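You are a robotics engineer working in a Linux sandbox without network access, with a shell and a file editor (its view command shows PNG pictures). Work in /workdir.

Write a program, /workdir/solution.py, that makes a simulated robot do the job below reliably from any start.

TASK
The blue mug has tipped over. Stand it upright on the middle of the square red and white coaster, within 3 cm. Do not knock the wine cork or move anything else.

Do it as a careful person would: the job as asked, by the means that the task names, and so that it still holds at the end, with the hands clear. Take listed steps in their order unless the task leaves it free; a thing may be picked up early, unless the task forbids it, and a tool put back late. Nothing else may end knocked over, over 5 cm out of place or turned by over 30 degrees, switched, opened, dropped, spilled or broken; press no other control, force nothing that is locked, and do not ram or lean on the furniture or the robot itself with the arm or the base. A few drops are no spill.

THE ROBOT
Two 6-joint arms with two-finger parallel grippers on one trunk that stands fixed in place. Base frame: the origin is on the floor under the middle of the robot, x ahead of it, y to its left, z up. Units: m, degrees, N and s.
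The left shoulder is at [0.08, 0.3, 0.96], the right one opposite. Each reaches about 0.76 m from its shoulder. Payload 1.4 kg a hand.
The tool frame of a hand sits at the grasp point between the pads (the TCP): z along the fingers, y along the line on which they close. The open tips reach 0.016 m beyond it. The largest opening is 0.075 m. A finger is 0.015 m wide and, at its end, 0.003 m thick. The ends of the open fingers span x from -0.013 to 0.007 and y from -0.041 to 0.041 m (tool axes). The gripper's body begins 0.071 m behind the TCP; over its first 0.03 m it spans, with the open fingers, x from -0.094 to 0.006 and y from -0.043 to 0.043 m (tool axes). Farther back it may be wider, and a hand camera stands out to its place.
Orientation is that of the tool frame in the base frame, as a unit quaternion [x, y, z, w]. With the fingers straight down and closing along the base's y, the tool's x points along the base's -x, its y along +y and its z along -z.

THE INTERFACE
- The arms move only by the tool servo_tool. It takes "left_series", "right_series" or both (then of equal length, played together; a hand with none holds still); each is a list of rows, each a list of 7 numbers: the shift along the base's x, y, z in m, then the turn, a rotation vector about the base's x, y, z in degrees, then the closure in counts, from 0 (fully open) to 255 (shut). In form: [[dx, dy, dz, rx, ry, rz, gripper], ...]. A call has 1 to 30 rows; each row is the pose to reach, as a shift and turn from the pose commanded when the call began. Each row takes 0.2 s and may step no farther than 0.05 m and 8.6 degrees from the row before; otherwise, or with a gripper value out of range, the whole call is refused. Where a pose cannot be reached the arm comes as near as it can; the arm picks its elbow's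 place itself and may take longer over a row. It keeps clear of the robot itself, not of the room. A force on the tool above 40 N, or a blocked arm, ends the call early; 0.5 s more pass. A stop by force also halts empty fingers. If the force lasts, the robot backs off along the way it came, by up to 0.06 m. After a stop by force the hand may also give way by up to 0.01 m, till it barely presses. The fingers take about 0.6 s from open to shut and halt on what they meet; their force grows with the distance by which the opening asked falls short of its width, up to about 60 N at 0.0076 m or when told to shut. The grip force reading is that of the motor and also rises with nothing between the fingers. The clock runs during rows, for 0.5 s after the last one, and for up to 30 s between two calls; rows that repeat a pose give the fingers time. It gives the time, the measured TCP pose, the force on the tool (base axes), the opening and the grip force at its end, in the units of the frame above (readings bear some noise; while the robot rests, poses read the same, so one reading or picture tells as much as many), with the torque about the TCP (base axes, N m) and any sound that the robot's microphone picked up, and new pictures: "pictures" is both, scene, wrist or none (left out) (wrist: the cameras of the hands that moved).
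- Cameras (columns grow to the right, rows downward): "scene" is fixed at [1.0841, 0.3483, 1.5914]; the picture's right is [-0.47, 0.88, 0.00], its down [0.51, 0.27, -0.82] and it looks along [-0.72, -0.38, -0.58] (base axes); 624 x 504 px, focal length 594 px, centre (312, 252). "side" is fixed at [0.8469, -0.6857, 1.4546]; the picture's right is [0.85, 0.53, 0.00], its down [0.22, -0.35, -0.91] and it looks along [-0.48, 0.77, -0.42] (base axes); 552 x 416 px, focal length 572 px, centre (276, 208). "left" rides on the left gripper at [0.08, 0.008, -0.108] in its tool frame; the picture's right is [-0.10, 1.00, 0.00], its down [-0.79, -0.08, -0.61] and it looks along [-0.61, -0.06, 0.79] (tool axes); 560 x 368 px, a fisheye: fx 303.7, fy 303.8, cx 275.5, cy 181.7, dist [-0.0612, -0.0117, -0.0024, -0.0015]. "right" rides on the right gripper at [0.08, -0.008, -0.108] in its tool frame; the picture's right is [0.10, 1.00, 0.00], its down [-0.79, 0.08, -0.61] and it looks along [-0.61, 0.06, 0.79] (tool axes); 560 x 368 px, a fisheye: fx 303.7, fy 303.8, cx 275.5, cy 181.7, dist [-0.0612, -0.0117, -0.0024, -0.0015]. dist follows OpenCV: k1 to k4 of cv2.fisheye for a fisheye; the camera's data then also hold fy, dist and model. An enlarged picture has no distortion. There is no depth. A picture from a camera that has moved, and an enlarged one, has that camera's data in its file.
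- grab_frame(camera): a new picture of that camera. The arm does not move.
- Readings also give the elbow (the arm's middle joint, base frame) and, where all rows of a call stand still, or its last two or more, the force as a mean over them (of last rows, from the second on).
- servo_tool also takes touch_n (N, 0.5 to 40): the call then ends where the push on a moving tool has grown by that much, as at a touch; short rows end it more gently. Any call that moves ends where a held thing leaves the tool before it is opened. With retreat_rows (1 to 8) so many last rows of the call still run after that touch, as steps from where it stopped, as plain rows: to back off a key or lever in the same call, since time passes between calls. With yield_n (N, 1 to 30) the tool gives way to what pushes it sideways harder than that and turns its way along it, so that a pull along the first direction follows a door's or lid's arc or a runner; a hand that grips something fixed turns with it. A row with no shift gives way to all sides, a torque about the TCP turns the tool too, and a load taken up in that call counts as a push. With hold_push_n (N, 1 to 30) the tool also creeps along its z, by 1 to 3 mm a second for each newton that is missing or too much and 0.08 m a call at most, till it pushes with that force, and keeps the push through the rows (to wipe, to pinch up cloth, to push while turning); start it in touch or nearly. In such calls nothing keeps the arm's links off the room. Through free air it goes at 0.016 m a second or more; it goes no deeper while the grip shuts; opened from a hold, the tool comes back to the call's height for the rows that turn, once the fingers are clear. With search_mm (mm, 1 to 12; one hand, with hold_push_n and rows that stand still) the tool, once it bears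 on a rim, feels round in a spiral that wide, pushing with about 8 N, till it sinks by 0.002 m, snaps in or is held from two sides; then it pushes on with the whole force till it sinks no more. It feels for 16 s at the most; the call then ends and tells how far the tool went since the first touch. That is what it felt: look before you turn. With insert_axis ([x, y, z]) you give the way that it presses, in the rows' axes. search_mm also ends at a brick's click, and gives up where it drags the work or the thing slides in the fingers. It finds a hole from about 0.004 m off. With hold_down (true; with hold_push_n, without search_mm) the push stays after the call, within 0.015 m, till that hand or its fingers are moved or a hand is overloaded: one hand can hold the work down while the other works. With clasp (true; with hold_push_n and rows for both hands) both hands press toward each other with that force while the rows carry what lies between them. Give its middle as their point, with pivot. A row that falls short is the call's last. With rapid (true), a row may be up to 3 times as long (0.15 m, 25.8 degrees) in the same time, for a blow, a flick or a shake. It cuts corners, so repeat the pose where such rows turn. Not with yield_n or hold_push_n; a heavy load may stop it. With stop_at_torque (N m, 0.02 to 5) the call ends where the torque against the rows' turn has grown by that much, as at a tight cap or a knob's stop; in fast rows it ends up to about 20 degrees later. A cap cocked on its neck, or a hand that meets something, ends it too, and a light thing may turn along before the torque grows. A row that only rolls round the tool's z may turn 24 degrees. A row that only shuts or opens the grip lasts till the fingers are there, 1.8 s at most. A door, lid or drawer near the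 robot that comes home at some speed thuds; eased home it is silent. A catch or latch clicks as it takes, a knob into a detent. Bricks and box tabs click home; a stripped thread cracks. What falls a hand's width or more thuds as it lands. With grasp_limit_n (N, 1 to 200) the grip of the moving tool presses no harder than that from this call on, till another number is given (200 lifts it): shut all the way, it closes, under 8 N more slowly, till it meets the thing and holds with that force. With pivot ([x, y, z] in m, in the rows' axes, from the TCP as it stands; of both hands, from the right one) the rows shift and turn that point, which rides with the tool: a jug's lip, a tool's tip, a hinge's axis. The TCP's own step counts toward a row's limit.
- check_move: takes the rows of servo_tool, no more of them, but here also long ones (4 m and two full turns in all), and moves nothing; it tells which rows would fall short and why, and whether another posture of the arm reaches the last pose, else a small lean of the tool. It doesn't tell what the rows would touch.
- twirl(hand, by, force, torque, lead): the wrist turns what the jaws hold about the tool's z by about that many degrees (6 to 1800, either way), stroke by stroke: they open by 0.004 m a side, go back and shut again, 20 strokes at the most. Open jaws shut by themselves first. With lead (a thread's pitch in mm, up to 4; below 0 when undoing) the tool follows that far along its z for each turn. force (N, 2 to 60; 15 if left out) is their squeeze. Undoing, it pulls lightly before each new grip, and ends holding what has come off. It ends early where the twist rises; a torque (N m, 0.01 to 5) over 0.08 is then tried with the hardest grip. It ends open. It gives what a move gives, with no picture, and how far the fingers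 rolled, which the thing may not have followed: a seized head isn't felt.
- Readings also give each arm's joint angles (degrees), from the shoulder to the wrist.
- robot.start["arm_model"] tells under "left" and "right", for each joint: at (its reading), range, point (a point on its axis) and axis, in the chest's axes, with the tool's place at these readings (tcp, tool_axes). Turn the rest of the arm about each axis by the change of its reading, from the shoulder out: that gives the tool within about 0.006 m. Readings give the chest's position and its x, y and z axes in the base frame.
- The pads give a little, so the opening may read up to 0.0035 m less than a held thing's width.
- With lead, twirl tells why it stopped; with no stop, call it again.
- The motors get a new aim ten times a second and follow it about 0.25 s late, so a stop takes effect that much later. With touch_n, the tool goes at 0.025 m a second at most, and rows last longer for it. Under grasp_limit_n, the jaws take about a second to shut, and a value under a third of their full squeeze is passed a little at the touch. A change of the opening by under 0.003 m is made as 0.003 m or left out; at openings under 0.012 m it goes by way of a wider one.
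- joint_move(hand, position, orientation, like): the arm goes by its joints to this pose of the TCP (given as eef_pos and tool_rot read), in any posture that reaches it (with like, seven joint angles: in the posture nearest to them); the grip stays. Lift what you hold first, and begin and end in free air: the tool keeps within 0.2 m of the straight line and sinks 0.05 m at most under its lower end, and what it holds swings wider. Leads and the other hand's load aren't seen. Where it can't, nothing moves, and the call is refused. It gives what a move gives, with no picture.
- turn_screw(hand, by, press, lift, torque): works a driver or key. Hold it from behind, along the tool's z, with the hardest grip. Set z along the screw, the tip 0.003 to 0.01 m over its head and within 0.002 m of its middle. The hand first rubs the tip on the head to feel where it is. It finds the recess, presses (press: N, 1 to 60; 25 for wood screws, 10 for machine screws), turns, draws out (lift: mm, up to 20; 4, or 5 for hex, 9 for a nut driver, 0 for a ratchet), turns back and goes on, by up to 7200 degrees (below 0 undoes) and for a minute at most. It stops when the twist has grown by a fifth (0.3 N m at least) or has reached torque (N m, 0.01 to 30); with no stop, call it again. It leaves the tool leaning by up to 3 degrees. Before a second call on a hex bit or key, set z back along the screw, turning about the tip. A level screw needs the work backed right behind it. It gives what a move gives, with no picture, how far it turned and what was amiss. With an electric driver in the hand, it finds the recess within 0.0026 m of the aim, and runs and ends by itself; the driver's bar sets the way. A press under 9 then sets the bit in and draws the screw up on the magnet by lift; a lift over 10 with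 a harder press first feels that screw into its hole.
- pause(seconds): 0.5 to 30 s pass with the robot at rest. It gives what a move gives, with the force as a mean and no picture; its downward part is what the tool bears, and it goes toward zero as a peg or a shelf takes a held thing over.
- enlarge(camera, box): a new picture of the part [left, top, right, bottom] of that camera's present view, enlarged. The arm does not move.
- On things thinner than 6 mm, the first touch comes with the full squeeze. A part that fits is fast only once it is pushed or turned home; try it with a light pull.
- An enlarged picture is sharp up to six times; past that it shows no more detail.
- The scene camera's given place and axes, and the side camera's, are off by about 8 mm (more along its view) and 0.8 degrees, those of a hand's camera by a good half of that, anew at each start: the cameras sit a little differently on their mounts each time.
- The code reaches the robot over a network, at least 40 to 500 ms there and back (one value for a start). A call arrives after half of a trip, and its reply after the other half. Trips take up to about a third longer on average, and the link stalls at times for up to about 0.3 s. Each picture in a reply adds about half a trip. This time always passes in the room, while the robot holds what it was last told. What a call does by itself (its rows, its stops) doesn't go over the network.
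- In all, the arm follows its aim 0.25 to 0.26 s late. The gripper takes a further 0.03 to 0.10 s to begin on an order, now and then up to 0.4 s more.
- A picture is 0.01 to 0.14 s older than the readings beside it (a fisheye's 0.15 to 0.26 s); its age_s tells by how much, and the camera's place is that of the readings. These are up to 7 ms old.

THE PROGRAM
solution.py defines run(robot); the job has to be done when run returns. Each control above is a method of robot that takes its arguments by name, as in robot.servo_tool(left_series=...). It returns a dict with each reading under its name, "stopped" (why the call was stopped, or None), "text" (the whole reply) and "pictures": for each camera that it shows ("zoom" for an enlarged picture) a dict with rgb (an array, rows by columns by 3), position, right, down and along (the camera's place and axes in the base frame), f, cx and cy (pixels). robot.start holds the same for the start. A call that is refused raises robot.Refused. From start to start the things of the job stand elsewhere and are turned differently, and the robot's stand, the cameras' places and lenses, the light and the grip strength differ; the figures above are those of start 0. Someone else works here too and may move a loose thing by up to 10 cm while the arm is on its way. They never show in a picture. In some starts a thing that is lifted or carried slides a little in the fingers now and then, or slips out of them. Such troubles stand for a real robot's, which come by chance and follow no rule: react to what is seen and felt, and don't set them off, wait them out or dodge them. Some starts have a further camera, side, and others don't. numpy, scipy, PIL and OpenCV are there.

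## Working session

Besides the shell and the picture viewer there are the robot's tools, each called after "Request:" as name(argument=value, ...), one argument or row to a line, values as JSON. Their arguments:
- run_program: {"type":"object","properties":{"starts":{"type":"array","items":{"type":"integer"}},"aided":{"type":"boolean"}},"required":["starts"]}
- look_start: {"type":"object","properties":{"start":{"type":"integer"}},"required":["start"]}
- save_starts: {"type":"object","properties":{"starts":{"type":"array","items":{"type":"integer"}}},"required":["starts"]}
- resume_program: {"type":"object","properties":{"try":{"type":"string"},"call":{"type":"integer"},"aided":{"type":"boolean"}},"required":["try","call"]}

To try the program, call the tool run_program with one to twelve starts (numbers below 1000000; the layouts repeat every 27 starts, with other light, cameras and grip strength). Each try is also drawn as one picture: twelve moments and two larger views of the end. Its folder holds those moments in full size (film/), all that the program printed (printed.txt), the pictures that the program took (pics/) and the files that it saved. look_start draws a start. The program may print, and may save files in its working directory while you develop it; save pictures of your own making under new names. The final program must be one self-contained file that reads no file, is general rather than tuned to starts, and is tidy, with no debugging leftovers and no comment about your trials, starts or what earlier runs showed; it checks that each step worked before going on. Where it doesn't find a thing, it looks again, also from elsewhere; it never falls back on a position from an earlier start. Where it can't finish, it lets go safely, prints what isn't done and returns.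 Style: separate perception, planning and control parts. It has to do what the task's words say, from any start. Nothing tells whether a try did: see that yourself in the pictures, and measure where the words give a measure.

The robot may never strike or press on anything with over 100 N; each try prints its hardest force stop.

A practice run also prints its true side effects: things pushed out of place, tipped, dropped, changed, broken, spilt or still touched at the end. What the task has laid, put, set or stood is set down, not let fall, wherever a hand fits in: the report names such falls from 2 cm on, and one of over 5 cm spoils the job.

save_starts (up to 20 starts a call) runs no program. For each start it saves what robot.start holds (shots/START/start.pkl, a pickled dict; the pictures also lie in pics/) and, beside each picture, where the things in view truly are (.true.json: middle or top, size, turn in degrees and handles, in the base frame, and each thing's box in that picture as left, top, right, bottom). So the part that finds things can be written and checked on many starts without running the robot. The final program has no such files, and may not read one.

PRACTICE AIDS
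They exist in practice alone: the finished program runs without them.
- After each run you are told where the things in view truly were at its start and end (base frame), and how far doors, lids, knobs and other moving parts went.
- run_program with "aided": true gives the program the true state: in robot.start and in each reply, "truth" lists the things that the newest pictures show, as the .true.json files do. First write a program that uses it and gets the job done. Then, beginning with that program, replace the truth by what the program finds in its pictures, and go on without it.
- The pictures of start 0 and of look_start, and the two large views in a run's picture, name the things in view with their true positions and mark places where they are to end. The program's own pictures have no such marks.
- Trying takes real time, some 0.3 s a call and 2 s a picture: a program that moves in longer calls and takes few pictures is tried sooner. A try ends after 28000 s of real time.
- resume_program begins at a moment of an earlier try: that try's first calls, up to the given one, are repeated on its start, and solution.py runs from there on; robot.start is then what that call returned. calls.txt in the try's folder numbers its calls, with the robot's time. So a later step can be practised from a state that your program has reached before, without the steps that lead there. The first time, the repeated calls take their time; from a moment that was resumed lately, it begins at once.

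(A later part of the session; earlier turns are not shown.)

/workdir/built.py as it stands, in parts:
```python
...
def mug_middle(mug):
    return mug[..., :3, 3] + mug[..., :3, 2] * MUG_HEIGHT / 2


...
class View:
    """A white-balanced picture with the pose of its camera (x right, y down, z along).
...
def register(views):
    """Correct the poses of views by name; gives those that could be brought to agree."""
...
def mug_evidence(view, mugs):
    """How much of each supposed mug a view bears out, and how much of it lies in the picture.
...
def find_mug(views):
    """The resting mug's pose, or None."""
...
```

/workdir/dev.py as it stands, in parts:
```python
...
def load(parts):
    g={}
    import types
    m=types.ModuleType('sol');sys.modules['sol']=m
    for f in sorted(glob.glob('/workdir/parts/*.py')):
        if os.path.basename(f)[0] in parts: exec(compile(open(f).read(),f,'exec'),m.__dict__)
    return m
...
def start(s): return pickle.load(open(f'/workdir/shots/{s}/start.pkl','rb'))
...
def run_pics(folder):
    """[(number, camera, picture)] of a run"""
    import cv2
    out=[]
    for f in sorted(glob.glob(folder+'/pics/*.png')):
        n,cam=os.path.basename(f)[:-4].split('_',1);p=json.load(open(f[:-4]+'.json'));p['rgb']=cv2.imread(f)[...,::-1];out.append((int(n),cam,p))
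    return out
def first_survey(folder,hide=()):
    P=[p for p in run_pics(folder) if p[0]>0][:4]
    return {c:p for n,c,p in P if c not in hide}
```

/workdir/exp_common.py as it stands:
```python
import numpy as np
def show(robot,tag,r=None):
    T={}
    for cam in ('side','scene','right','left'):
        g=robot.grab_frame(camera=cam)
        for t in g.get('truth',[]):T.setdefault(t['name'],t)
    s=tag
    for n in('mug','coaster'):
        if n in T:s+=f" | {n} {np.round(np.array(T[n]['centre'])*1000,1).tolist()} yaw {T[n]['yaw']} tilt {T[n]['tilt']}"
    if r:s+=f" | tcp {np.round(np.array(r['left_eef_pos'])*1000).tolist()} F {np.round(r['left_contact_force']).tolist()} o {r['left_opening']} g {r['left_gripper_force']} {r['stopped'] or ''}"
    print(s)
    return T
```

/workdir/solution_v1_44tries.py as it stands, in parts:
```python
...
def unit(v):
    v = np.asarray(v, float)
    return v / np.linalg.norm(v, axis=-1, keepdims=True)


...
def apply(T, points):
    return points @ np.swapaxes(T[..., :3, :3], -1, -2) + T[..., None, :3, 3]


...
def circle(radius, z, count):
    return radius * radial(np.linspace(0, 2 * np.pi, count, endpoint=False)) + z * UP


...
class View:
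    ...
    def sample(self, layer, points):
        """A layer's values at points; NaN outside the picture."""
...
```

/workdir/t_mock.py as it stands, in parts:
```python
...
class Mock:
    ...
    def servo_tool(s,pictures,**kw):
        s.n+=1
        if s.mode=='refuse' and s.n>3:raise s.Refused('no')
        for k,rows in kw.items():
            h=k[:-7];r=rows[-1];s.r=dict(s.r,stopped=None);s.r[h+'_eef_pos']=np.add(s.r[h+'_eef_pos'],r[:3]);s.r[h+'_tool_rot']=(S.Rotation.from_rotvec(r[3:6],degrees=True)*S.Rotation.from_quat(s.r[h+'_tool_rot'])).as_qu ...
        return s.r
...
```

Request:
resume_program(
  try="018_start2819",
  call=33,
  aided=true,
)

```text
start 2819: the program ran to its end; ended at 92 s after 60 calls; force stops 0; side effects: mug is still touched; picture: runs/019_start2819/film.png
truly, at the start (base frame, m): mug middle [0.56, -0.087, 0.931], turned -11.0 degrees; coaster middle [0.538, -0.011, 0.901], turned 16.0 degrees; wine cork middle [0.546, 0.297, 0.919], turned 15.0 degrees; lemon middle [0.512, -0.31, 0.95], turned -112.0 degrees; wooden board middle [0.52, -0.37, 0.911], turned -90.0 degrees; lime middle [0.527, -0.45, 0.945], turned -62.0 degrees; serving drawer middle [0.576, -0.185, 0.761], slid to 0.0 (shut 0.0, open 0.4); wooden spoon middle [0.652, 0.35, 0.908], turned 92.0 degrees; bar drawer middle [0.576, 0.5, 0.762], slid to 0.0 (shut 0.0, open 0.4)
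truly, at the end (base frame, m): mug middle [0.569, -0.089, 0.934], turned -14.0 degrees; coaster middle [0.539, -0.011, 0.901], turned 16.0 degrees; wine cork middle [0.546, 0.297, 0.919], turned 15.0 degrees; red wine bottle middle [0.704, 0.07, 1.049], turned -102.0 degrees; serving drawer middle [0.576, -0.185, 0.761], slid to 0.0 (shut 0.0, open 0.4); lemon middle [0.512, -0.31, 0.95], turned -112.0 degrees; square platter middle [0.815, -0.222, 0.914], turned -95.0 degrees; wooden board middle [0.52, -0.37, 0.911], turned -90.0 degrees; strawberry slice middle [0.827, -0.241, 0.909], turned -160.0 degrees; strawberry slice middle [0.886, -0.131, 0.917], turned -153.0 degrees; corkscrew middle [0.877, 0.094, 0.907], turned -96.0 degrees; corkscrew worm middle [0.869, 0.114, 0.907], turned to -0.0 degrees (shut 0.0, open 90.0); strawberry slice middle [0.911, -0.155, 0.914], turned 60.0 degrees; strawberry slice middle [0.885, -0.229, 0.911], turned -158.0 degrees; strawberry slice middle [0.926, -0.141, 0.917], turned -81.0 degrees; strawberry slice middle [0.902, -0.209, 0.913], turned -152.0 degrees
truly, parts that move: serving drawer slides from 0 (shut) to 400 (open) mm: 0 at the start, 0 to 0 on the way, 0 at the end; bar drawer slides from 0 (shut) to 400 (open) mm: 0 at the start, 0 to 0 on the way, 0 at the end; corkscrew worm turns from 0 (shut) to 90 (open) degrees: -0 at the start, -0 to -0 on the way, -0 at the end; corkscrew lever turns from 0 (shut) to 130 (open) degrees: 0 at the start, 0 to 0 on the way, 0 at the end
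before | mug [560.0, -87.0, 931.0] yaw -12.0 tilt 88 | coaster [538.0, -11.0, 901.0] yaw 16.0 tilt 0 | tcp [559.0, -62.0, 987.0] F [-3.0, 3.0, 2.0] o 0.048 g 0.1 
{'name': 'mug', 'centre': [0.56, -0.087, 0.931], 'size': [0.116, 0.078, 0.095], 'yaw': -12.0, 'tilt': 88, 'foot_top_z': [0.868, 0.994], 'handles': [[0.609, -0.089, 0.907]]}
close 150 | mug [564.0, -88.0, 931.0] yaw -15.0 tilt 88 | coaster [539.0, -11.0, 901.0] yaw 16.0 tilt 0 | tcp [560.0, -62.0, 981.0] F [-3.0, 2.0, 0.0] o 0.0308 g 0.1 
close 190 | mug [564.0, -88.0, 931.0] yaw -16.0 tilt 88 | coaster [539.0, -11.0, 902.0] yaw 16.0 tilt 1 | tcp [560.0, -62.0, 982.0] F [-3.0, 2.0, 0.0] o 0.0191 g 0.0 
close 210 | mug [570.0, -90.0, 934.0] yaw -17.0 tilt 88 | coaster [539.0, -11.0, 901.0] yaw 16.0 tilt 0 | tcp [560.0, -62.0, 985.0] F [-1.0, 0.0, 0.0] o 0.0129 g 0.1 
close 225 | mug [572.0, -91.0, 934.0] yaw -16.0 tilt 87 | coaster [539.0, -11.0, 901.0] yaw 16.0 tilt 0 | tcp [560.0, -63.0, 986.0] F [-1.0, 2.0, 0.0] o 0.0113 g 21.5 
close 235 | mug [572.0, -91.0, 934.0] yaw -16.0 tilt 87 | coaster [539.0, -11.0, 901.0] yaw 16.0 tilt 0 | tcp [560.0, -63.0, 986.0] F [-1.0, 0.0, 1.0] o 0.0113 g 21.2 
close 245 | mug [572.0, -91.0, 934.0] yaw -16.0 tilt 87 | coaster [539.0, -11.0, 902.0] yaw 16.0 tilt 1 | tcp [560.0, -63.0, 986.0] F [0.0, 0.0, -0.0] o 0.0113 g 52.9 
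close 255 | mug [572.0, -91.0, 934.0] yaw -16.0 tilt 87 | coaster [539.0, -11.0, 902.0] yaw 16.0 tilt 2 | tcp [560.0, -63.0, 986.0] F [-0.0, 1.0, 0.0] o 0.0109 g 53.0 
lift | mug [572.0, -91.0, 934.0] yaw -15.0 tilt 87 | coaster [539.0, -11.0, 901.0] yaw 16.0 tilt 0 | tcp [562.0, -62.0, 986.0] F [-4.0, 3.0, -1.0] o 0.0109 g 53.6 
lift | mug [572.0, -91.0, 934.0] yaw -15.0 tilt 87 | coaster [539.0, -11.0, 901.0] yaw 16.0 tilt 0 | tcp [562.0, -63.0, 987.0] F [-0.0, -0.0, -3.0] o 0.0109 g 52.9 
lift | mug [571.0, -89.0, 934.0] yaw -15.0 tilt 87 | coaster [539.0, -11.0, 901.0] yaw 16.0 tilt 0 | tcp [562.0, -62.0, 988.0] F [2.0, -1.0, -4.0] o 0.0109 g 53.0 
lift | mug [569.0, -89.0, 934.0] yaw -14.0 tilt 86 | coaster [539.0, -11.0, 901.0] yaw 16.0 tilt 0 | tcp [562.0, -62.0, 988.0] F [-2.0, 1.0, -5.0] o 0.0109 g 53.1
```

```bash
cd /workdir && cat > solution.py <<'EOF'
import sys; sys.path.insert(0,'/workdir')
from exp_common import *
def run(robot):
    show(robot,'close',robot.servo_tool(left_series=[[0,0,0,0,0,0,255]]*3,pictures='none'))
    for i in range(2):
        show(robot,'lift',robot.servo_tool(left_series=[[0,0,0.01*k,0,0,0,255] for k in (1,2,3,4)],pictures='none'))
EOF
```

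```text
(no output)
```

Request:
resume_program(
  try="018_start2819",
  call=33,
  aided=true,
)

```text
start 2819: the program ran to its end; ended at 57 s after 15 calls; force stops 0; side effects: coaster was pushed out of place; mug is still touched; picture: runs/020_start2819/film.png
truly, at the start (base frame, m): mug middle [0.56, -0.087, 0.931], turned -11.0 degrees; coaster middle [0.538, -0.011, 0.901], turned 16.0 degrees; wine cork middle [0.546, 0.297, 0.919], turned 15.0 degrees; lemon middle [0.512, -0.31, 0.95], turned -112.0 degrees; wooden board middle [0.52, -0.37, 0.911], turned -90.0 degrees; lime middle [0.527, -0.45, 0.945], turned -62.0 degrees; serving drawer middle [0.576, -0.185, 0.761], slid to 0.0 (shut 0.0, open 0.4); wooden spoon middle [0.652, 0.35, 0.908], turned 92.0 degrees; bar drawer middle [0.576, 0.5, 0.762], slid to 0.0 (shut 0.0, open 0.4)
truly, at the end (base frame, m): mug middle [0.569, -0.088, 0.964], turned -16.0 degrees; coaster middle [0.611, -0.016, 0.901], turned -15.0 degrees; wine cork middle [0.546, 0.297, 0.919], turned 15.0 degrees; red wine bottle middle [0.704, 0.07, 1.049], turned -102.0 degrees; lemon middle [0.512, -0.31, 0.95], turned -112.0 degrees; serving drawer middle [0.576, -0.185, 0.761], slid to 0.0 (shut 0.0, open 0.4); square platter middle [0.815, -0.222, 0.914], turned -95.0 degrees; wooden board middle [0.52, -0.37, 0.911], turned -90.0 degrees; strawberry slice middle [0.827, -0.241, 0.909], turned -160.0 degrees; strawberry slice middle [0.886, -0.131, 0.917], turned -153.0 degrees; corkscrew middle [0.877, 0.094, 0.907], turned -96.0 degrees; corkscrew worm middle [0.869, 0.114, 0.907], turned to -0.0 degrees (shut 0.0, open 90.0); strawberry slice middle [0.911, -0.155, 0.914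], turned 60.0 degrees; strawberry slice middle [0.885, -0.229, 0.911], turned -158.0 degrees; strawberry slice middle [0.926, -0.141, 0.917], turned -81.0 degrees; strawberry slice middle [0.902, -0.209, 0.913], turned -152.0 degrees
truly, parts that move: serving drawer slides from 0 (shut) to 400 (open) mm: 0 at the start, 0 to 0 on the way, 0 at the end; bar drawer slides from 0 (shut) to 400 (open) mm: 0 at the start, 0 to 0 on the way, 0 at the end; corkscrew worm turns from 0 (shut) to 90 (open) degrees: -0 at the start, -0 to -0 on the way, -0 at the end
close | mug [571.0, -90.0, 935.0] yaw -17.0 tilt 87 | coaster [611.0, -16.0, 901.0] yaw -15.0 tilt 0 | tcp [561.0, -63.0, 985.0] F [-1.0, 2.0, 1.0] o 0.0121 g 53.3 
lift | mug [569.0, -88.0, 934.0] yaw -16.0 tilt 86 | coaster [611.0, -16.0, 901.0] yaw -15.0 tilt 0 | tcp [562.0, -62.0, 988.0] F [-0.0, 0.0, -6.0] o 0.0121 g 53.3 
lift | mug [569.0, -87.0, 964.0] yaw -16.0 tilt 86 | coaster [611.0, -16.0, 901.0] yaw -15.0 tilt 0 | tcp [563.0, -63.0, 1019.0] F [5.0, -1.0, -7.0] o 0.0121 g 52.9
```

```bash
cd /workdir && cat > solution.py <<'EOF'
import sys; sys.path.insert(0,'/workdir')
from exp_common import *
def run(robot):
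    t=robot.start.get('time')
    r=robot.servo_tool(left_series=[[0,0,0,0,0,0,255]]*3,pictures='none',grasp_limit_n=4);print(t,r['time'])
    show(robot,'soft',r)
    r=robot.servo_tool(left_series=[[0,0,0,0,0,0,255]]*3,pictures='none',grasp_limit_n=200)
    show(robot,'hard',r)
    show(robot,'lift',robot.servo_tool(left_series=[[0,0,0.01*k,0,0,0,255] for k in range(1,8)],pictures='none'))
EOF
for s in 018_start2711 018_start2792 018_start2765 017_start640019; do echo $s; grep servo runs/$s/calls.txt | cut -d' ' -f1,2 | head -18 | tr '\n' ';'; echo; done
```

```text
018_start2711
1 2.0;2 3.8;3 6.9;4 9.9;9 21.4;13 27.3;17 34.6;22 39.4;27 43.6;32 48.9;37 53.8;38 55.7;43 59.8;48 63.6;53 69.2;58 74.1;63 78.9;68 83.9;
018_start2792
1 1.9;2 3.4;3 6.3;4 9.0;9 18.4;13 22.8;17 28.6;22 32.0;23 32.9;28 36.5;29 37.5;34 41.0;35 42.6;40 44.9;45 46.8;50 50.4;55 53.7;60 56.8;
018_start2765
1 1.8;2 3.2;3 6.1;4 8.7;9 17.8;13 22.0;17 27.4;22 29.8;27 32.8;28 33.6;33 36.0;34 37.6;39 39.3;44 41.0;49 44.0;54 47.0;59 49.5;64 52.3;
017_start640019
1 1.8;2 3.3;3 6.2;4 8.8;9 18.0;13 22.1;17 27.7;22 30.5;27 32.6;32 35.8;37 38.5;38 40.1;43 42.1;48 45.2;53 48.1;58 51.0;63 54.0;68 57.1;
```

Request:
resume_program(
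  try="018_start2819",
  call=33,
  aided=true,
)

```text
start 2819: the program ran to its end; ended at 59 s after 15 calls; force stops 0; side effects: mug is still touched; picture: runs/021_start2819/film.png
truly, at the start (base frame, m): mug middle [0.56, -0.087, 0.931], turned -11.0 degrees; coaster middle [0.538, -0.011, 0.901], turned 16.0 degrees; wine cork middle [0.546, 0.297, 0.919], turned 15.0 degrees; lemon middle [0.512, -0.31, 0.95], turned -112.0 degrees; wooden board middle [0.52, -0.37, 0.911], turned -90.0 degrees; lime middle [0.527, -0.45, 0.945], turned -62.0 degrees; serving drawer middle [0.576, -0.185, 0.761], slid to 0.0 (shut 0.0, open 0.4); wooden spoon middle [0.652, 0.35, 0.908], turned 92.0 degrees; bar drawer middle [0.576, 0.5, 0.762], slid to 0.0 (shut 0.0, open 0.4)
truly, at the end (base frame, m): mug middle [0.571, -0.089, 0.951], turned -11.0 degrees; coaster middle [0.539, -0.012, 0.901], turned 16.0 degrees; wine cork middle [0.546, 0.297, 0.919], turned 15.0 degrees; red wine bottle middle [0.704, 0.07, 1.049], turned -102.0 degrees; lemon middle [0.512, -0.31, 0.95], turned -112.0 degrees; serving drawer middle [0.576, -0.185, 0.761], slid to 0.0 (shut 0.0, open 0.4); square platter middle [0.815, -0.222, 0.914], turned -95.0 degrees; wooden board middle [0.52, -0.37, 0.911], turned -90.0 degrees; strawberry slice middle [0.827, -0.241, 0.909], turned -160.0 degrees; strawberry slice middle [0.886, -0.131, 0.917], turned -153.0 degrees; corkscrew middle [0.877, 0.094, 0.907], turned -96.0 degrees; corkscrew worm middle [0.869, 0.114, 0.907], turned to -0.0 degrees (shut 0.0, open 90.0); strawberry slice middle [0.911, -0.155, 0.914], turned 60.0 degrees; strawberry slice middle [0.885, -0.229, 0.911], turned -158.0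 degrees; strawberry slice middle [0.926, -0.141, 0.917], turned -81.0 degrees; strawberry slice middle [0.902, -0.209, 0.913], turned -152.0 degrees
truly, parts that move: serving drawer slides from 0 (shut) to 400 (open) mm: 0 at the start, 0 to 0 on the way, 0 at the end; bar drawer slides from 0 (shut) to 400 (open) mm: 0 at the start, 0 to 0 on the way, 0 at the end; corkscrew worm turns from 0 (shut) to 90 (open) degrees: -0 at the start, -0 to -0 on the way, -0 at the end
45.8 49.6
soft | mug [568.0, -89.0, 931.0] yaw -18.0 tilt 88 | coaster [538.0, -11.0, 901.0] yaw 16.0 tilt 1 | tcp [561.0, -62.0, 983.0] F [-2.0, 2.0, 2.0] o 0.0133 g 6.7 
hard | mug [573.0, -91.0, 933.0] yaw -13.0 tilt 88 | coaster [540.0, -12.0, 902.0] yaw 16.0 tilt 1 | tcp [560.0, -63.0, 986.0] F [-2.0, 1.0, 1.0] o 0.0094 g 53.0 
lift | mug [571.0, -89.0, 950.0] yaw -11.0 tilt 86 | coaster [539.0, -12.0, 901.0] yaw 16.0 tilt 0 | tcp [563.0, -63.0, 1008.0] F [1.0, -1.0, -6.0] o 0.0094 g 53.2
```

```bash
cd /workdir && cat > solution.py <<'EOF'
import sys; sys.path.insert(0,'/workdir')
from exp_common import *
def run(robot):
    for n in (4,16,200):
        r=robot.servo_tool(left_series=[[0,0,0,0,0,0,255]]*2,pictures='none',grasp_limit_n=n)
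        show(robot,f'{n} N t{r["time"]}',r)
    show(robot,'lift',robot.servo_tool(left_series=[[0,0,0.01*k,0,0,0,255] for k in range(1,8)],pictures='none'))
EOF
```

```text
(no output)
```

Request:
resume_program(
  try="018_start2711",
  call=36,
  aided=true,
)

```text
start 2711: the program ran to its end; ended at 71 s after 20 calls; force stops 0; side effects: mug is still touched; picture: runs/022_start2711/film.png
truly, at the start (base frame, m): mug middle [0.56, -0.087, 0.931], turned -11.0 degrees; coaster middle [0.538, -0.011, 0.901], turned 16.0 degrees; wine cork middle [0.546, 0.297, 0.919], turned 15.0 degrees; lemon middle [0.512, -0.31, 0.95], turned -112.0 degrees; wooden board middle [0.52, -0.37, 0.911], turned -90.0 degrees; lime middle [0.527, -0.45, 0.945], turned -62.0 degrees; serving drawer middle [0.576, -0.185, 0.761], slid to 0.0 (shut 0.0, open 0.4); wooden spoon middle [0.652, 0.35, 0.908], turned 92.0 degrees; bar drawer middle [0.576, 0.5, 0.762], slid to 0.0 (shut 0.0, open 0.4)
truly, at the end (base frame, m): mug middle [0.567, -0.087, 0.948], turned -11.0 degrees; coaster middle [0.538, -0.011, 0.901], turned 16.0 degrees; wine cork middle [0.546, 0.297, 0.919], turned 15.0 degrees; red wine bottle middle [0.704, 0.07, 1.049], turned -102.0 degrees; serving drawer middle [0.576, -0.185, 0.761], slid to 0.0 (shut 0.0, open 0.4); lemon middle [0.512, -0.31, 0.95], turned -112.0 degrees; square platter middle [0.815, -0.222, 0.914], turned -95.0 degrees; wooden board middle [0.52, -0.37, 0.911], turned -90.0 degrees; strawberry slice middle [0.827, -0.241, 0.909], turned -160.0 degrees; strawberry slice middle [0.886, -0.131, 0.917], turned -153.0 degrees; corkscrew middle [0.877, 0.094, 0.907], turned -96.0 degrees; corkscrew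 worm middle [0.869, 0.114, 0.907], turned to -0.0 degrees (shut 0.0, open 90.0); strawberry slice middle [0.911, -0.155, 0.914], turned 60.0 degrees; strawberry slice middle [0.885, -0.229, 0.911], turned -158.0 degrees; strawberry slice middle [0.926, -0.141, 0.917], turned -81.0 degrees; corkscrew lever middle [0.891, 0.117, 0.91], turned to 0.0 degrees (shut 0.0, open 130.0)
truly, parts that move: serving drawer slides from 0 (shut) to 400 (open) mm: 0 at the start, 0 to 0 on the way, 0 at the end; bar drawer slides from 0 (shut) to 400 (open) mm: 0 at the start, 0 to 0 on the way, 0 at the end; corkscrew worm turns from 0 (shut) to 90 (open) degrees: -0 at the start, -0 to -0 on the way, -0 at the end; corkscrew lever turns from 0 (shut) to 130 (open) degrees: 0 at the start, 0 to 0 on the way, 0 at the end
4 N t55.3 | mug [564.0, -88.0, 932.0] yaw -13.0 tilt 88 | coaster [538.0, -11.0, 902.0] yaw 16.0 tilt 1 | tcp [556.0, -60.0, 983.0] F [-3.0, 2.0, 1.0] o 0.0146 g 2.5 
16 N t59.1 | mug [571.0, -90.0, 935.0] yaw -13.0 tilt 87 | coaster [538.0, -11.0, 902.0] yaw 16.0 tilt 1 | tcp [556.0, -61.0, 986.0] F [-1.0, 1.0, 2.0] o 0.0104 g 14.1 
200 N t63.1 | mug [571.0, -90.0, 935.0] yaw -13.0 tilt 88 | coaster [538.0, -11.0, 902.0] yaw 16.0 tilt 1 | tcp [556.0, -61.0, 986.0] F [-1.0, 1.0, 2.0] o 0.0099 g 48.7 
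lift | mug [567.0, -87.0, 947.0] yaw -11.0 tilt 86 | coaster [538.0, -11.0, 901.0] yaw 16.0 tilt 0 | tcp [557.0, -60.0, 1004.0] F [1.0, 0.0, -6.0] o 0.0097 g 47.9
```

Request:
resume_program(
  try="018_start2792",
  call=33,
  aided=true,
)

```text
start 2792: the program ran to its end; ended at 51 s after 20 calls; force stops 0; side effects: mug is still touched; picture: runs/023_start2792/film.png
truly, at the start (base frame, m): mug middle [0.56, -0.087, 0.931], turned -11.0 degrees; coaster middle [0.538, -0.011, 0.901], turned 16.0 degrees; wine cork middle [0.546, 0.297, 0.919], turned 15.0 degrees; lemon middle [0.512, -0.31, 0.95], turned -112.0 degrees; wooden board middle [0.52, -0.37, 0.911], turned -90.0 degrees; lime middle [0.527, -0.45, 0.945], turned -62.0 degrees; serving drawer middle [0.576, -0.185, 0.761], slid to 0.0 (shut 0.0, open 0.4); wooden spoon middle [0.652, 0.35, 0.908], turned 92.0 degrees; bar drawer middle [0.576, 0.5, 0.762], slid to 0.0 (shut 0.0, open 0.4)
truly, at the end (base frame, m): mug middle [0.564, -0.085, 0.952], turned -10.0 degrees; coaster middle [0.538, -0.011, 0.901], turned 16.0 degrees; wine cork middle [0.546, 0.297, 0.919], turned 15.0 degrees; red wine bottle middle [0.704, 0.07, 1.049], turned -102.0 degrees; lemon middle [0.512, -0.31, 0.95], turned -112.0 degrees; serving drawer middle [0.576, -0.185, 0.761], slid to 0.0 (shut 0.0, open 0.4); square platter middle [0.815, -0.222, 0.914], turned -95.0 degrees; wooden board middle [0.52, -0.37, 0.911], turned -90.0 degrees; strawberry slice middle [0.827, -0.241, 0.909], turned -160.0 degrees; strawberry slice middle [0.886, -0.131, 0.917], turned -153.0 degrees; corkscrew middle [0.877, 0.094, 0.907], turned -96.0 degrees; corkscrew worm middle [0.869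, 0.114, 0.907], turned to -0.0 degrees (shut 0.0, open 90.0); strawberry slice middle [0.911, -0.155, 0.914], turned 60.0 degrees; strawberry slice middle [0.885, -0.229, 0.911], turned -158.0 degrees; strawberry slice middle [0.926, -0.141, 0.917], turned -81.0 degrees; strawberry slice middle [0.902, -0.209, 0.913], turned -152.0 degrees
truly, parts that move: serving drawer slides from 0 (shut) to 400 (open) mm: 0 at the start, 0 to 0 on the way, 0 at the end; bar drawer slides from 0 (shut) to 400 (open) mm: 0 at the start, 0 to 0 on the way, 0 at the end; corkscrew worm turns from 0 (shut) to 90 (open) degrees: -0 at the start, -0 to -0 on the way, -0 at the end; corkscrew lever turns from 0 (shut) to 130 (open) degrees: 0 at the start, 0 to 0 on the way, 0 at the end
4 N t42.6 | mug [567.0, -89.0, 934.0] yaw -12.0 tilt 87 | coaster [538.0, -11.0, 902.0] yaw 16.0 tilt 2 | tcp [552.0, -64.0, 986.0] F [3.0, 0.0, 0.0] o 0.0105 g 37.6 
16 N t44.6 | mug [567.0, -89.0, 934.0] yaw -12.0 tilt 87 | coaster [538.0, -11.0, 902.0] yaw 16.0 tilt 2 | tcp [552.0, -64.0, 986.0] F [-1.0, 1.0, 2.0] o 0.0105 g 15.7 
200 N t46.7 | mug [567.0, -89.0, 934.0] yaw -12.0 tilt 87 | coaster [538.0, -11.0, 902.0] yaw 16.0 tilt 2 | tcp [552.0, -64.0, 986.0] F [-1.0, 2.0, 0.0] o 0.0101 g 53.6 
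lift | mug [564.0, -85.0, 951.0] yaw -10.0 tilt 85 | coaster [538.0, -11.0, 901.0] yaw 16.0 tilt 0 | tcp [554.0, -62.0, 1008.0] F [0.0, -0.0, -6.0] o 0.0101 g 52.9
```

Request:
resume_program(
  try="017_start640019",
  call=36,
  aided=true,
)

```text
start 640019: the program ran to its end; ended at 50 s after 20 calls; force stops 0; side effects: mug is still touched; picture: runs/024_start640019/film.png
truly, at the start (base frame, m): mug middle [0.56, -0.087, 0.931], turned -11.0 degrees; coaster middle [0.538, -0.011, 0.901], turned 16.0 degrees; wine cork middle [0.546, 0.297, 0.919], turned 15.0 degrees; lemon middle [0.512, -0.31, 0.95], turned -112.0 degrees; wooden board middle [0.52, -0.37, 0.911], turned -90.0 degrees; lime middle [0.527, -0.45, 0.945], turned -62.0 degrees; serving drawer middle [0.576, -0.185, 0.761], slid to 0.0 (shut 0.0, open 0.4); wooden spoon middle [0.652, 0.35, 0.908], turned 92.0 degrees; bar drawer middle [0.576, 0.5, 0.762], slid to 0.0 (shut 0.0, open 0.4)
truly, at the end (base frame, m): mug middle [0.566, -0.09, 0.95], turned -17.0 degrees; coaster middle [0.538, -0.011, 0.901], turned 16.0 degrees; wine cork middle [0.546, 0.297, 0.919], turned 15.0 degrees; red wine bottle middle [0.704, 0.07, 1.049], turned -102.0 degrees; lemon middle [0.512, -0.31, 0.95], turned -112.0 degrees; serving drawer middle [0.576, -0.185, 0.761], slid to 0.0 (shut 0.0, open 0.4); square platter middle [0.815, -0.222, 0.914], turned -95.0 degrees; wooden board middle [0.52, -0.37, 0.911], turned -90.0 degrees; strawberry slice middle [0.827, -0.241, 0.909], turned -160.0 degrees; corkscrew middle [0.877, 0.094, 0.907], turned -96.0 degrees; corkscrew worm middle [0.869, 0.114, 0.907], turned to -0.0 degrees (shut 0.0, open 90.0); strawberry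 slice middle [0.885, -0.229, 0.911], turned -158.0 degrees; corkscrew lever middle [0.891, 0.117, 0.91], turned to 0.0 degrees (shut 0.0, open 130.0); strawberry slice middle [0.902, -0.209, 0.913], turned -152.0 degrees; lime middle [0.527, -0.45, 0.945], turned -62.0 degrees; foil scrap middle [0.949, 0.026, 0.903], turned -82.0 degrees
truly, parts that move: serving drawer slides from 0 (shut) to 400 (open) mm: 0 at the start, 0 to 0 on the way, 0 at the end; bar drawer slides from 0 (shut) to 400 (open) mm: 0 at the start, 0 to 0 on the way, 0 at the end; corkscrew worm turns from 0 (shut) to 90 (open) degrees: -0 at the start, -0 to -0 on the way, -0 at the end; corkscrew lever turns from 0 (shut) to 130 (open) degrees: 0 at the start, 0 to 0 on the way, 0 at the end
4 N t43.0 | mug [569.0, -92.0, 931.0] yaw -18.0 tilt 88 | coaster [538.0, -10.0, 902.0] yaw 16.0 tilt 1 | tcp [561.0, -59.0, 985.0] F [-4.0, 2.0, 1.0] o 0.0102 g 4.6 
16 N t44.8 | mug [569.0, -92.0, 931.0] yaw -18.0 tilt 88 | coaster [538.0, -10.0, 902.0] yaw 16.0 tilt 1 | tcp [561.0, -60.0, 985.0] F [-2.0, 2.0, 1.0] o 0.0102 g 15.1 
200 N t46.7 | mug [571.0, -93.0, 933.0] yaw -18.0 tilt 89 | coaster [538.0, -11.0, 901.0] yaw 16.0 tilt 0 | tcp [561.0, -59.0, 986.0] F [0.0, 1.0, 1.0] o 0.0092 g 53.3 
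lift | mug [566.0, -90.0, 950.0] yaw -17.0 tilt 88 | coaster [538.0, -11.0, 901.0] yaw 16.0 tilt 0 | tcp [561.0, -59.0, 1007.0] F [-1.0, 0.0, -6.0] o 0.0088 g 53.1
```

```bash
cd /workdir && cat edit.py; sed -n '/^def best_turn/,/^# Perception/p' built.py; cat > t_prop.py <<'EOF'
from dev import *
S=load('0123')
P=run_pics('runs/018_start2819')
mm=lambda v:(np.asarray(v)*1000).round().astype(int).tolist()
for i in range(len(P)-3):
    if [p[1] for p in P[i:i+4]]==['scene','side','left','right'] and P[i][0]>0 and P[i+3][0]-P[i][0]==3:
        V=S.register({c:S.View(p) for n,c,p in P[i:i+4]});views=list(V.values())
        M=S.find_mug(views)
        if M is None: print(P[i][0],list(V),None);continue
        print(P[i][0],list(V),'middle',mm(S.mug_middle(M)),'axis',M[:3,2].round(2),'handle',M[:3,0].round(2),'ev',[np.ravel(S.mug_evidence(v,M[None])).round(2).tolist() for v in views])
EOF
python3 t_prop.py
```

```text
def sub(path,old,new):
    s=open(path).read();assert s.count(old)==1,(path,old,s.count(old));open(path,'w').write(s.replace(old,new))
def cut(path,a,b,new):
    s=open(path).read();i=s.index(a);j=s.index(b,i) if b else len(s);open(path,'w').write(s[:i]+new+s[j:])
G,P,L,C,J=('parts/'+n+'.py' for n in('1_geometry','2_perception','3_planning','4_control','5_task'))
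def best_turn(vectors, targets):
    """The rotation that takes vectors nearest to their targets."""
    U, _, V = np.linalg.svd(targets.T @ vectors)
    return U @ np.diag([1, 1, np.linalg.det(U @ V)]) @ V


def frame(z, x):
    """The rotation with this z axis whose x axis lies nearest to x."""
    z = unit(z)
    x = unit(np.asarray(x, float) - z * np.dot(x, z))
    return np.column_stack([x, np.cross(z, x), z])


def pose(R, p):
    R, p = np.asarray(R, float), np.asarray(p, float)
    T = np.zeros(np.broadcast_shapes(R.shape[:-2], p.shape[:-1]) + (4, 4))
    T[..., :3, :3], T[..., :3, 3], T[..., 3, 3] = R, p, 1
    return T


def shifted(T, offset):
    return pose(T[..., :3, :3], T[..., :3, 3] + offset)


def apply(T, points):
    return points @ np.swapaxes(T[..., :3, :3], -1, -2) + T[..., None, :3, 3]


def nudged(T, change):
    """A pose shifted by change[:3] and turned about its own origin by change[3:]."""
    return pose(from_rotvec(change[3:]) @ T[:3, :3], T[:3, 3] + change[:3])


def change_between(A, B):
    """The nudge that takes pose A to pose B."""
    return np.r_[B[:3, 3] - A[:3, 3], to_rotvec(B[:3, :3] @ A[:3, :3].T)]


def between(A, B, shares):
    """Poses at these shares of the straight way from A to B."""
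    shares = np.asarray(shares, float)[:, None]
    R = from_rotvec(shares * to_rotvec(B[:3, :3] @ A[:3, :3].T)) @ A[:3, :3]
    return pose(R, A[:3, 3] + shares * (B[:3, 3] - A[:3, 3]))


def gap(A, B):
    """Distance and angle between two poses."""
    return np.linalg.norm(change_between(A, B).reshape(2, 3), axis=1)


def radial(angle):
    return turn(2, angle)[..., 0]


def circle(radius, z, count):
    return radius * radial(np.linspace(0, 2 * np.pi, count, endpoint=False)) + z * UP


# The mug's frame: origin in the middle of its foot, z toward the mouth, x toward the handle.
MUG_TAPER, FOOT_RADIUS, FOOT_ROUNDING = 0.016, 0.033, 0.0045
HANDLE_DROOP = np.radians(26)
HANDLE_HALF_WIDTHS = np.array([0.0036, 0.006, 0.0036])
HANDLE_LINE = np.array([[0.040, 0, 0.079], [0.049, 0, 0.083], [0.060, 0, 0.079], [0.069, 0, 0.069],
                        [0.072, 0, 0.056], [0.069, 0, 0.042], [0.062, 0, 0.028], [0.052, 0, 0.019],
                        [0.040, 0, 0.014]])
MUG_BALLS = np.vstack(
    [np.column_stack([circle(radius - 0.002, z, 16), np.full(16, 0.002)])
     for radius, z in ((0.036, 0.002), (0.038, 0.047), (MUG_RADIUS, 0.093))]
    + [np.column_stack([HANDLE_LINE[1:-1], np.full(7, 0.005)])])


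def mug_middle(mug):
    return mug[..., :3, 3] + mug[..., :3, 2] * MUG_HEIGHT / 2


def mug_tilt(mug):
    return np.arccos(np.clip(mug[2, 2], -1, 1))


def mug_height(mug):
    """Height of the mug's lowest point over the counter."""
    return (apply(mug, MUG_BALLS[:, :3])[..., 2] - MUG_BALLS[:, 3]).min(-1) - COUNTER


def at_height(mug, height):
    return shifted(mug, np.asarray(height - mug_height(mug))[..., None] * UP)


def hand_balls(opening):
    """The hand with its camera as balls (x, y, z, radius) in the tool frame."""
    half = opening / 2
    finger = [(0.0, 0.012, 0.004), (-0.002, -0.008, 0.007), (-0.018, -0.008, 0.007),
              (-0.004, -0.03, 0.009), (-0.034, -0.03, 0.009),
              (-0.005, -0.056, 0.011), (-0.045, -0.056, 0.011), (-0.083, -0.056, 0.011)]
    balls = [(x, side * (half + r), z, r) for x, z, r in finger for side in (-1, 1)]
    balls += [(x, y, -0.076, 0.012) for x in (-0.082, -0.044, -0.006) for y in (-0.032, 0, 0.032)]
    balls += [(-0.044, 0, z, 0.032) for z in (-0.1, -0.13, -0.16, -0.185)]
    balls += [(-0.08, 0, -0.1, 0.018), (0.095, 0, -0.125, 0.018),
              (0.06, 0, -0.125, 0.008), (0.02, 0, -0.125, 0.008)]
    return np.array(balls)


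class Kinematics:
    """One arm: base yaw, shoulder, elbow, wrist pitch, wrist yaw and roll.

    The joint values count from the posture with the upper arm vertical and the
    rest of the arm pointing ahead.
    """
    JOINTS = [0, 1, 3, 4, 5, 6]
    ZERO = np.array([0.0, 0, 90, 0, 90, 0])
    AXES = np.eye(3)[[2, 1, 1, 1, 2, 0]]

    def __init__(self, start, hand):
        model = start["arm_model"][hand]
        T, points, axes = pose(np.eye(3), start["chest position"]), [], []
        for joint, zero in zip(self.JOINTS, self.ZERO):
            point, axis = np.array(model["point"][joint]), unit(model["axis"][joint])
            points.append(apply(T, point[None])[0])
            axes.append(T[:3, :3] @ axis)
            R = from_rotvec(axis * np.radians(zero - model["at"][joint]))
            T = T @ pose(R, point - R @ point)
        tool = T @ pose(np.array(model["tool_axes"]).T, model["tcp"])
        wrist = np.array([points[4][0], points[0][1], points[3][2]])
        self.signs = np.sign(np.sum(np.array(axes) * self.AXES, axis=1))
        self.base = np.array([points[0][0], points[0][1], points[1][2]])
        self.shoulder_offset = points[1][0] - points[0][0]
        self.upper_arm = points[2][2] - points[1][2]
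        self.forearm = (points[3] - points[2]) * [1, 0, 1]
        self.link = wrist[0] - points[3][0]
        self.tool_axes = np.round(tool[:3, :3])
        self.wrist_in_tool = self.tool_axes.T @ (wrist - tool[:3, 3])
        ends = np.radians(np.array(model["range"])[self.JOINTS].T - self.ZERO) * self.signs
        self.low, self.high = ends.min(0), ends.max(0)

    def chain(self, q):
        """The tool's pose, the joints' places and the wrist link's rotation."""
        q = np.asarray(q, float)
        yaw = turn(2, q[..., 0])
        upper = yaw @ turn(1, q[..., 1])
        fore = upper @ turn(1, q[..., 2])
        link = fore @ turn(1, q[..., 3])
        R = link @ turn(2, q[..., 4]) @ turn(0, q[..., 5]) @ self.tool_axes
        shoulder = self.base + yaw[..., 0] * self.shoulder_offset
        elbow = shoulder + upper[..., 2] * self.upper_arm
        knuckle = elbow + fore @ self.forearm
        wrist = knuckle + link[..., 0] * self.link
        return pose(R, wrist - R @ self.wrist_in_tool), (shoulder, elbow, knuckle, wrist), link

    def forward(self, q):
        return self.chain(q)[0]

    def inverse(self, T):
        """Joint values for tool poses, and how much reach is left over."""
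        R = T[..., :3, :3]
        wrist = T[..., :3, 3] + R @ self.wrist_in_tool - self.base
        base_yaw = np.arctan2(wrist[..., 1], wrist[..., 0])
        local = turn(2, -base_yaw) @ R
        yaw = np.arcsin(np.clip(local[..., 1, 2], -1, 1))
        pitch = np.arctan2(-local[..., 2, 2], local[..., 0, 2])
        out = np.hypot(wrist[..., 0], wrist[..., 1]) - self.shoulder_offset - self.link * np.cos(pitch)
        rise = wrist[..., 2] + self.link * np.sin(pitch)
        a, b, span = self.upper_arm, np.linalg.norm(self.forearm), np.hypot(out, rise)
        c = np.clip(span, 0.05, a + b)
        shoulder = np.arctan2(out, rise) - np.arccos(np.clip((a * a + c * c - b * b) / (2 * a * c), -1, 1))
        elbow = (np.arcsin(np.clip((a * a + b * b - c * c) / (2 * a * b), -1, 1))
                 + np.arctan2(self.forearm[2], self.forearm[0]))
        rest = np.swapaxes(turn(1, pitch) @ turn(2, yaw), -1, -2) @ local @ self.tool_axes.T
        roll = np.arctan2(rest[..., 2, 1], rest[..., 1, 1])
        return np.stack([base_yaw, shoulder, elbow, pitch - shoulder - elbow, yaw, roll], -1), a + b - span

    def margin(self, q):
        return np.minimum(q - self.low, self.high - q).min(-1)

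    def balls(self, q, opening):
        """The whole arm as balls: their middles and their radii."""
        tool, (shoulder, elbow, knuckle, wrist), link = self.chain(q)
        hand = hand_balls(opening)
        links = [wrist + link[..., 2] * 0.055, (wrist + knuckle) / 2 + link[..., 2] * 0.03]
        links += [knuckle + (elbow - knuckle) * s for s in np.linspace(0, 1, 6)]
        links += [elbow + (shoulder - elbow) * s for s in (0.2, 0.4, 0.6)]
        radii = [0.04, 0.04, 0.045, 0.035, 0.035, 0.04, 0.045, 0.055, 0.045, 0.04, 0.04]
        return (np.concatenate([apply(tool, hand[:, :3]), np.stack(links, -2)], -2),
                np.concatenate([hand[:, 3], radii]))


# ======================================================================
# Perception
6 ['scene', 'side', 'left', 'right'] middle [548, -80, 939] axis [0.21 0.98 0.04] handle [ 0.89 -0.17 -0.43] ev [[0.45, 1.0], [0.43, 0.75], [0.95, 0.98], [0.79, 0.96]]
57 ['scene', 'side', 'left', 'right'] middle [575, -163, 946] axis [-0.53  0.84 -0.06] handle [ 0.78  0.46 -0.42] ev [[0.23, 1.05], [0.4, 1.04], [0.36, 0.76], [0.72, 0.96]]
104 ['scene', 'side', 'left', 'right'] middle [601, -195, 937] axis [0.74 0.67 0.02] handle [ 0.61 -0.66 -0.44] ev [[0.74, 1.01], [0.39, 1.01], [0.0, 0.0], [0.56, 0.91]]
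112 ['scene', 'side', 'left', 'right'] middle [603, -197, 937] axis [0.73 0.69 0.03] handle [ 0.63 -0.64 -0.44] ev [[0.75, 1.01], [0.4, 1.01], [0.45, 0.95], [0.5, 0.89]]
119 ['scene', 'side', 'left', 'right'] middle [603, -197, 938] axis [0.71 0.7  0.01] handle [ 0.64 -0.64 -0.44] ev [[-0.92, 1.01], [0.42, 1.0], [0.34, 0.96], [0.63, 0.92]]
126 ['scene', 'side', 'left', 'right'] middle [601, -195, 937] axis [0.74 0.67 0.03] handle [ 0.61 -0.66 -0.44] ev [[0.75, 1.01], [0.4, 1.01], [0.31, 0.95], [0.56, 0.9]]
133 ['scene', 'side', 'left', 'right'] middle [577, -149, 939] axis [-0.71  0.7  -0.01] handle [-0.63 -0.64 -0.44] ev [[0.48, 1.02], [0.32, 0.95], [-0.23, 0.82], [0.58, 1.13]]
147 ['scene', 'side', 'left', 'right'] middle [577, -152, 936] axis [-0.72  0.7  -0.01] handle [-0.62 -0.65 -0.44] ev [[0.38, 1.0], [0.16, 0.95], [-0.29, 0.82], [0.4, 0.87]]
156 ['scene', 'side', 'left', 'right'] middle [577, -164, 947] axis [ 0.51 -0.83  0.21] handle [ 0.81  0.4  -0.42] ev [[-0.25, 1.12], [0.44, 1.1], [0.38, 0.93], [0.77, 0.93]]
166 ['scene', 'side', 'left', 'right'] middle [576, -163, 945] axis [-0.54  0.84 -0.05] handle [ 0.77  0.48 -0.42] ev [[0.07, 1.05], [0.34, 1.04], [0.35, 0.79], [0.76, 0.96]]
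211 ['scene', 'side', 'left', 'right'] middle [577, -163, 946] axis [-0.55  0.83 -0.09] handle [ 0.78  0.47 -0.42] ev [[0.55, 1.09], [0.44, 1.06], [0.25, 0.69], [0.75, 0.96]]
223 ['scene', 'side', 'left', 'right'] middle [577, -165, 946] axis [-0.52  0.85 -0.06] handle [ 0.79  0.45 -0.42] ev [[0.06, 1.05], [0.39, 1.03], [0.36, 0.76], [0.71, 0.96]]
265 ['scene', 'side', 'left', 'right'] middle [577, -164, 947] axis [-0.55  0.83 -0.08] handle [ 0.77  0.47 -0.42] ev [[0.4, 1.09], [0.39, 1.05], [0.13, 0.62], [0.75, 0.96]]
276 ['scene', 'side', 'left', 'right'] middle [617, -198, 943] axis [-0.52 -0.85 -0.01] handle [ 0.77 -0.46 -0.44] ev [[0.14, 1.04], [0.46, 0.93], [0.67, 0.98], [0.44, 0.92]]
```

```bash
cd /workdir && cat > t_foot.py <<'EOF'
from dev import *
from multiprocessing import Pool
import cv2
S=load('0123')
def one(f):
    V=S.register({c:S.View(p) for c,p in first_survey(f).items()});views=list(V.values())
    M=S.find_mug(views);out=[]
    if M is None:return out
    for name,v in V.items():
        eye=S.apply(np.linalg.inv(M),v.eye[None])[0]
        for kind,z,sg in(('foot',0,-1),('mouth',S.MUG_HEIGHT,1)):
            face=sg*S.unit(eye-S.UP*z)[2]
            if face>0.25:
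                pts=np.vstack([S.circle(0.022,z,8),S.circle(0.01,z,4)])
                c=v.sample(v.rgb,S.apply(M,pts));c=c[np.isfinite(c[:,0])]
                if len(c):out.append((kind,name,face,*np.median(c,0),np.median(c[:,2]/c[:,0]),np.median(c[:,1]/c[:,0]),f[5:]))
    return out
if __name__=='__main__':
    fs=sorted(glob.glob('runs/01[5-8]_*'))
    with Pool(8) as p:R=sum(p.map(one,fs),[])
    for k in('foot','mouth'):
        for r in sorted([r for r in R if r[0]==k],key=lambda r:r[6])[::1 if k=='foot' else 2]:print(r[0],r[1],*['%.2f'%x for x in r[2:8]],r[8])
EOF
nproc; OMP_NUM_THREADS=1 timeout 550 python3 t_foot.py | awk '{printf "%s %s f%s r%s b/r %s g/r %s; ", substr($1,1,1),substr($2,1,2),$3,$4,$7,$8} END{print ""}'
```

```text
2
f si f0.45 r0.84 b/r 0.49 g/r 0.74; f si f0.34 r0.94 b/r 0.50 g/r 0.77; f ri f0.30 r0.89 b/r 0.51 g/r 0.76; f ri f0.31 r0.96 b/r 0.52 g/r 0.77; f ri f0.30 r0.96 b/r 0.52 g/r 0.77; f ri f0.33 r0.95 b/r 0.53 g/r 0.77; f si f0.52 r0.91 b/r 0.53 g/r 0.78; f ri f0.42 r0.90 b/r 0.53 g/r 0.78; f si f0.75 r0.90 b/r 0.53 g/r 0.78; f si f0.39 r0.86 b/r 0.53 g/r 0.77; f sc f0.41 r0.96 b/r 0.54 g/r 0.78; f si f0.56 r0.97 b/r 0.55 g/r 0.78; f ri f0.38 r0.94 b/r 0.55 g/r 0.78; f sc f0.60 r0.99 b/r 0.55 g/r 0.79; f ri f0.39 r0.93 b/r 0.55 g/r 0.78; f sc f0.40 r1.06 b/r 0.55 g/r 0.79; f si f0.90 r0.89 b/r 0.55 g/r 0.78; f ri f0.36 r0.99 b/r 0.55 g/r 0.78; f ri f0.31 r1.04 b/r 0.55 g/r 0.78; f ri f0.40 r0.97 b/r 0.56 g/r 0.78; f si f0.59 r1.00 b/r 0.56 g/r 0.79; f ri f0.31 r0.99 b/r 0.56 g/r 0.78; f ri f0.40 r0.95 b/r 0.56 g/r 0.78; f sc f0.41 r1.12 b/r 0.56 g/r 0.79; f si f0.57 r0.96 b/r 0.56 g/r 0.78; f ri f0.37 r1.08 b/r 0.56 g/r 0.78; f ri f0.38 r0.94 b/r 0.56 g/r 0.79; f si f0.78 r0.90 b/r 0.56 g/r 0.79; f si f0.44 r0.94 b/r 0.56 g/r 0.79; f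 ri f0.31 r0.95 b/r 0.56 g/r 0.79; f ri f0.32 r1.05 b/r 0.57 g/r 0.79; f ri f0.31 r0.99 b/r 0.57 g/r 0.79; f ri f0.30 r1.10 b/r 0.57 g/r 0.79; f ri f0.36 r1.02 b/r 0.57 g/r 0.80; f ri f0.40 r0.94 b/r 0.57 g/r 0.79; f sc f0.45 r1.00 b/r 0.57 g/r 0.79; f ri f0.31 r1.12 b/r 0.57 g/r 0.79; f ri f0.27 r1.01 b/r 0.57 g/r 0.79; f si f0.85 r0.93 b/r 0.57 g/r 0.79; f ri f0.38 r1.03 b/r 0.57 g/r 0.79; f si f0.67 r0.97 b/r 0.57 g/r 0.79; f sc f0.35 r0.99 b/r 0.57 g/r 0.79; f sc f0.57 r0.98 b/r 0.57 g/r 0.80; f ri f0.27 r1.06 b/r 0.58 g/r 0.79; f si f0.85 r0.95 b/r 0.58 g/r 0.79; f ri f0.38 r0.96 b/r 0.58 g/r 0.80; f si f0.80 r0.95 b/r 0.58 g/r 0.80; f ri f0.42 r0.96 b/r 0.58 g/r 0.80; f si f0.60 r1.07 b/r 0.58 g/r 0.80; f ri f0.40 r1.05 b/r 0.58 g/r 0.80; f sc f0.39 r0.97 b/r 0.58 g/r 0.79; f ri f0.32 r1.14 b/r 0.58 g/r 0.80; f sc f0.31 r0.99 b/r 0.59 g/r 0.81; f ri f0.32 r1.06 b/r 0.59 g/r 0.80; f si f0.60 r0.97 b/r 0.59 g/r 0.79; f si f0.61 r1.03 b/r 0.59 g/r 0.79; f ri f0.39 r0.86 b/r 0.59 g/r 0.80; f ri f0.33 r1.20 b/r 0.59 g/r 0.81; f ri f0.28 r1.12 b/r 0.59 g/r 0.80; f ri f0.37 r1.03 b/r 0.59 g/r 0.80; f ri f0.27 r1.20 b/r 0.59 g/r 0.81; f si f0.76 r1.03 b/r 0.59 g/r 0.80; f ri f0.31 r1.18 b/r 0.59 g/r 0.81; f si f0.91 r0.98 b/r 0.60 g/r 0.80; f si f0.86 r0.99 b/r 0.60 g/r 0.81; m si f0.52 r0.45 b/r 0.56 g/r 0.91; m si f0.54 r0.41 b/r 0.64 g/r 0.91; m si f0.90 r0.62 b/r 0.69 g/r 0.86; m si f0.27 r1.09 b/r 0.72 g/r 0.87; m sc f0.78 r0.54 b/r 0.78 g/r 0.90; m si f0.87 r0.39 b/r 0.80 g/r 0.92; m sc f0.52 r1.25 b/r 0.80 g/r 0.91; m si f0.83 r0.48 b/r 0.80 g/r 0.92; m le f0.32 r0.98 b/r 0.81 g/r 0.91; m le f0.32 r1.02 b/r 0.82 g/r 0.92; m le f0.39 r0.96 b/r 0.82 g/r 0.92; m sc f0.35 r1.07 b/r 0.82 g/r 0.93; m le f0.36 r0.90 b/r 0.83 g/r 0.92; m le f0.26 r1.01 b/r 0.83 g/r 0.92; m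 si f0.90 r0.60 b/r 0.83 g/r 0.92; m le f0.40 r1.15 b/r 0.83 g/r 0.93; m sc f0.53 r1.08 b/r 0.84 g/r 0.93; m sc f0.41 r1.17 b/r 0.84 g/r 0.93; m sc f0.46 r1.12 b/r 0.84 g/r 0.94; m si f0.80 r0.58 b/r 0.86 g/r 0.93; m le f0.39 r0.77 b/r 0.86 g/r 0.93; m sc f0.52 r1.02 b/r 0.86 g/r 0.93; m sc f0.42 r1.09 b/r 0.86 g/r 0.93; m sc f0.29 r1.31 b/r 0.86 g/r 0.94; m le f0.35 r1.16 b/r 0.87 g/r 0.94; m le f0.31 r1.54 b/r 0.87 g/r 0.94; m le f0.39 r1.11 b/r 0.87 g/r 0.95; m si f0.80 r0.62 b/r 0.87 g/r 0.94; m sc f0.39 r1.23 b/r 0.87 g/r 0.93; m sc f0.45 r1.16 b/r 0.87 g/r 0.95; m sc f0.53 r1.00 b/r 0.88 g/r 0.95; m le f0.35 r1.31 b/r 0.88 g/r 0.95; m le f0.35 r1.00 b/r 0.89 g/r 0.94; m le f0.35 r1.55 b/r 0.89 g/r 0.95; m le f0.45 r1.04 b/r 0.89 g/r 0.93; m le f0.40 r0.79 b/r 0.89 g/r 0.93; m le f0.35 r1.17 b/r 0.89 g/r 0.94; m le f0.32 r1.24 b/r 0.90 g/r 0.95; m le f0.43 r1.23 b/r 0.91 g/r 0.96; m le f0.38 r1.34 b/r 0.92 g/r 0.96; m le f0.37 r0.96 b/r 0.92 g/r 0.96; m le f0.33 r1.30 b/r 0.93 g/r 0.96; m le f0.31 r1.36 b/r 0.96 g/r 0.98; m le f0.36 r1.56 b/r 0.97 g/r 0.99; 
```

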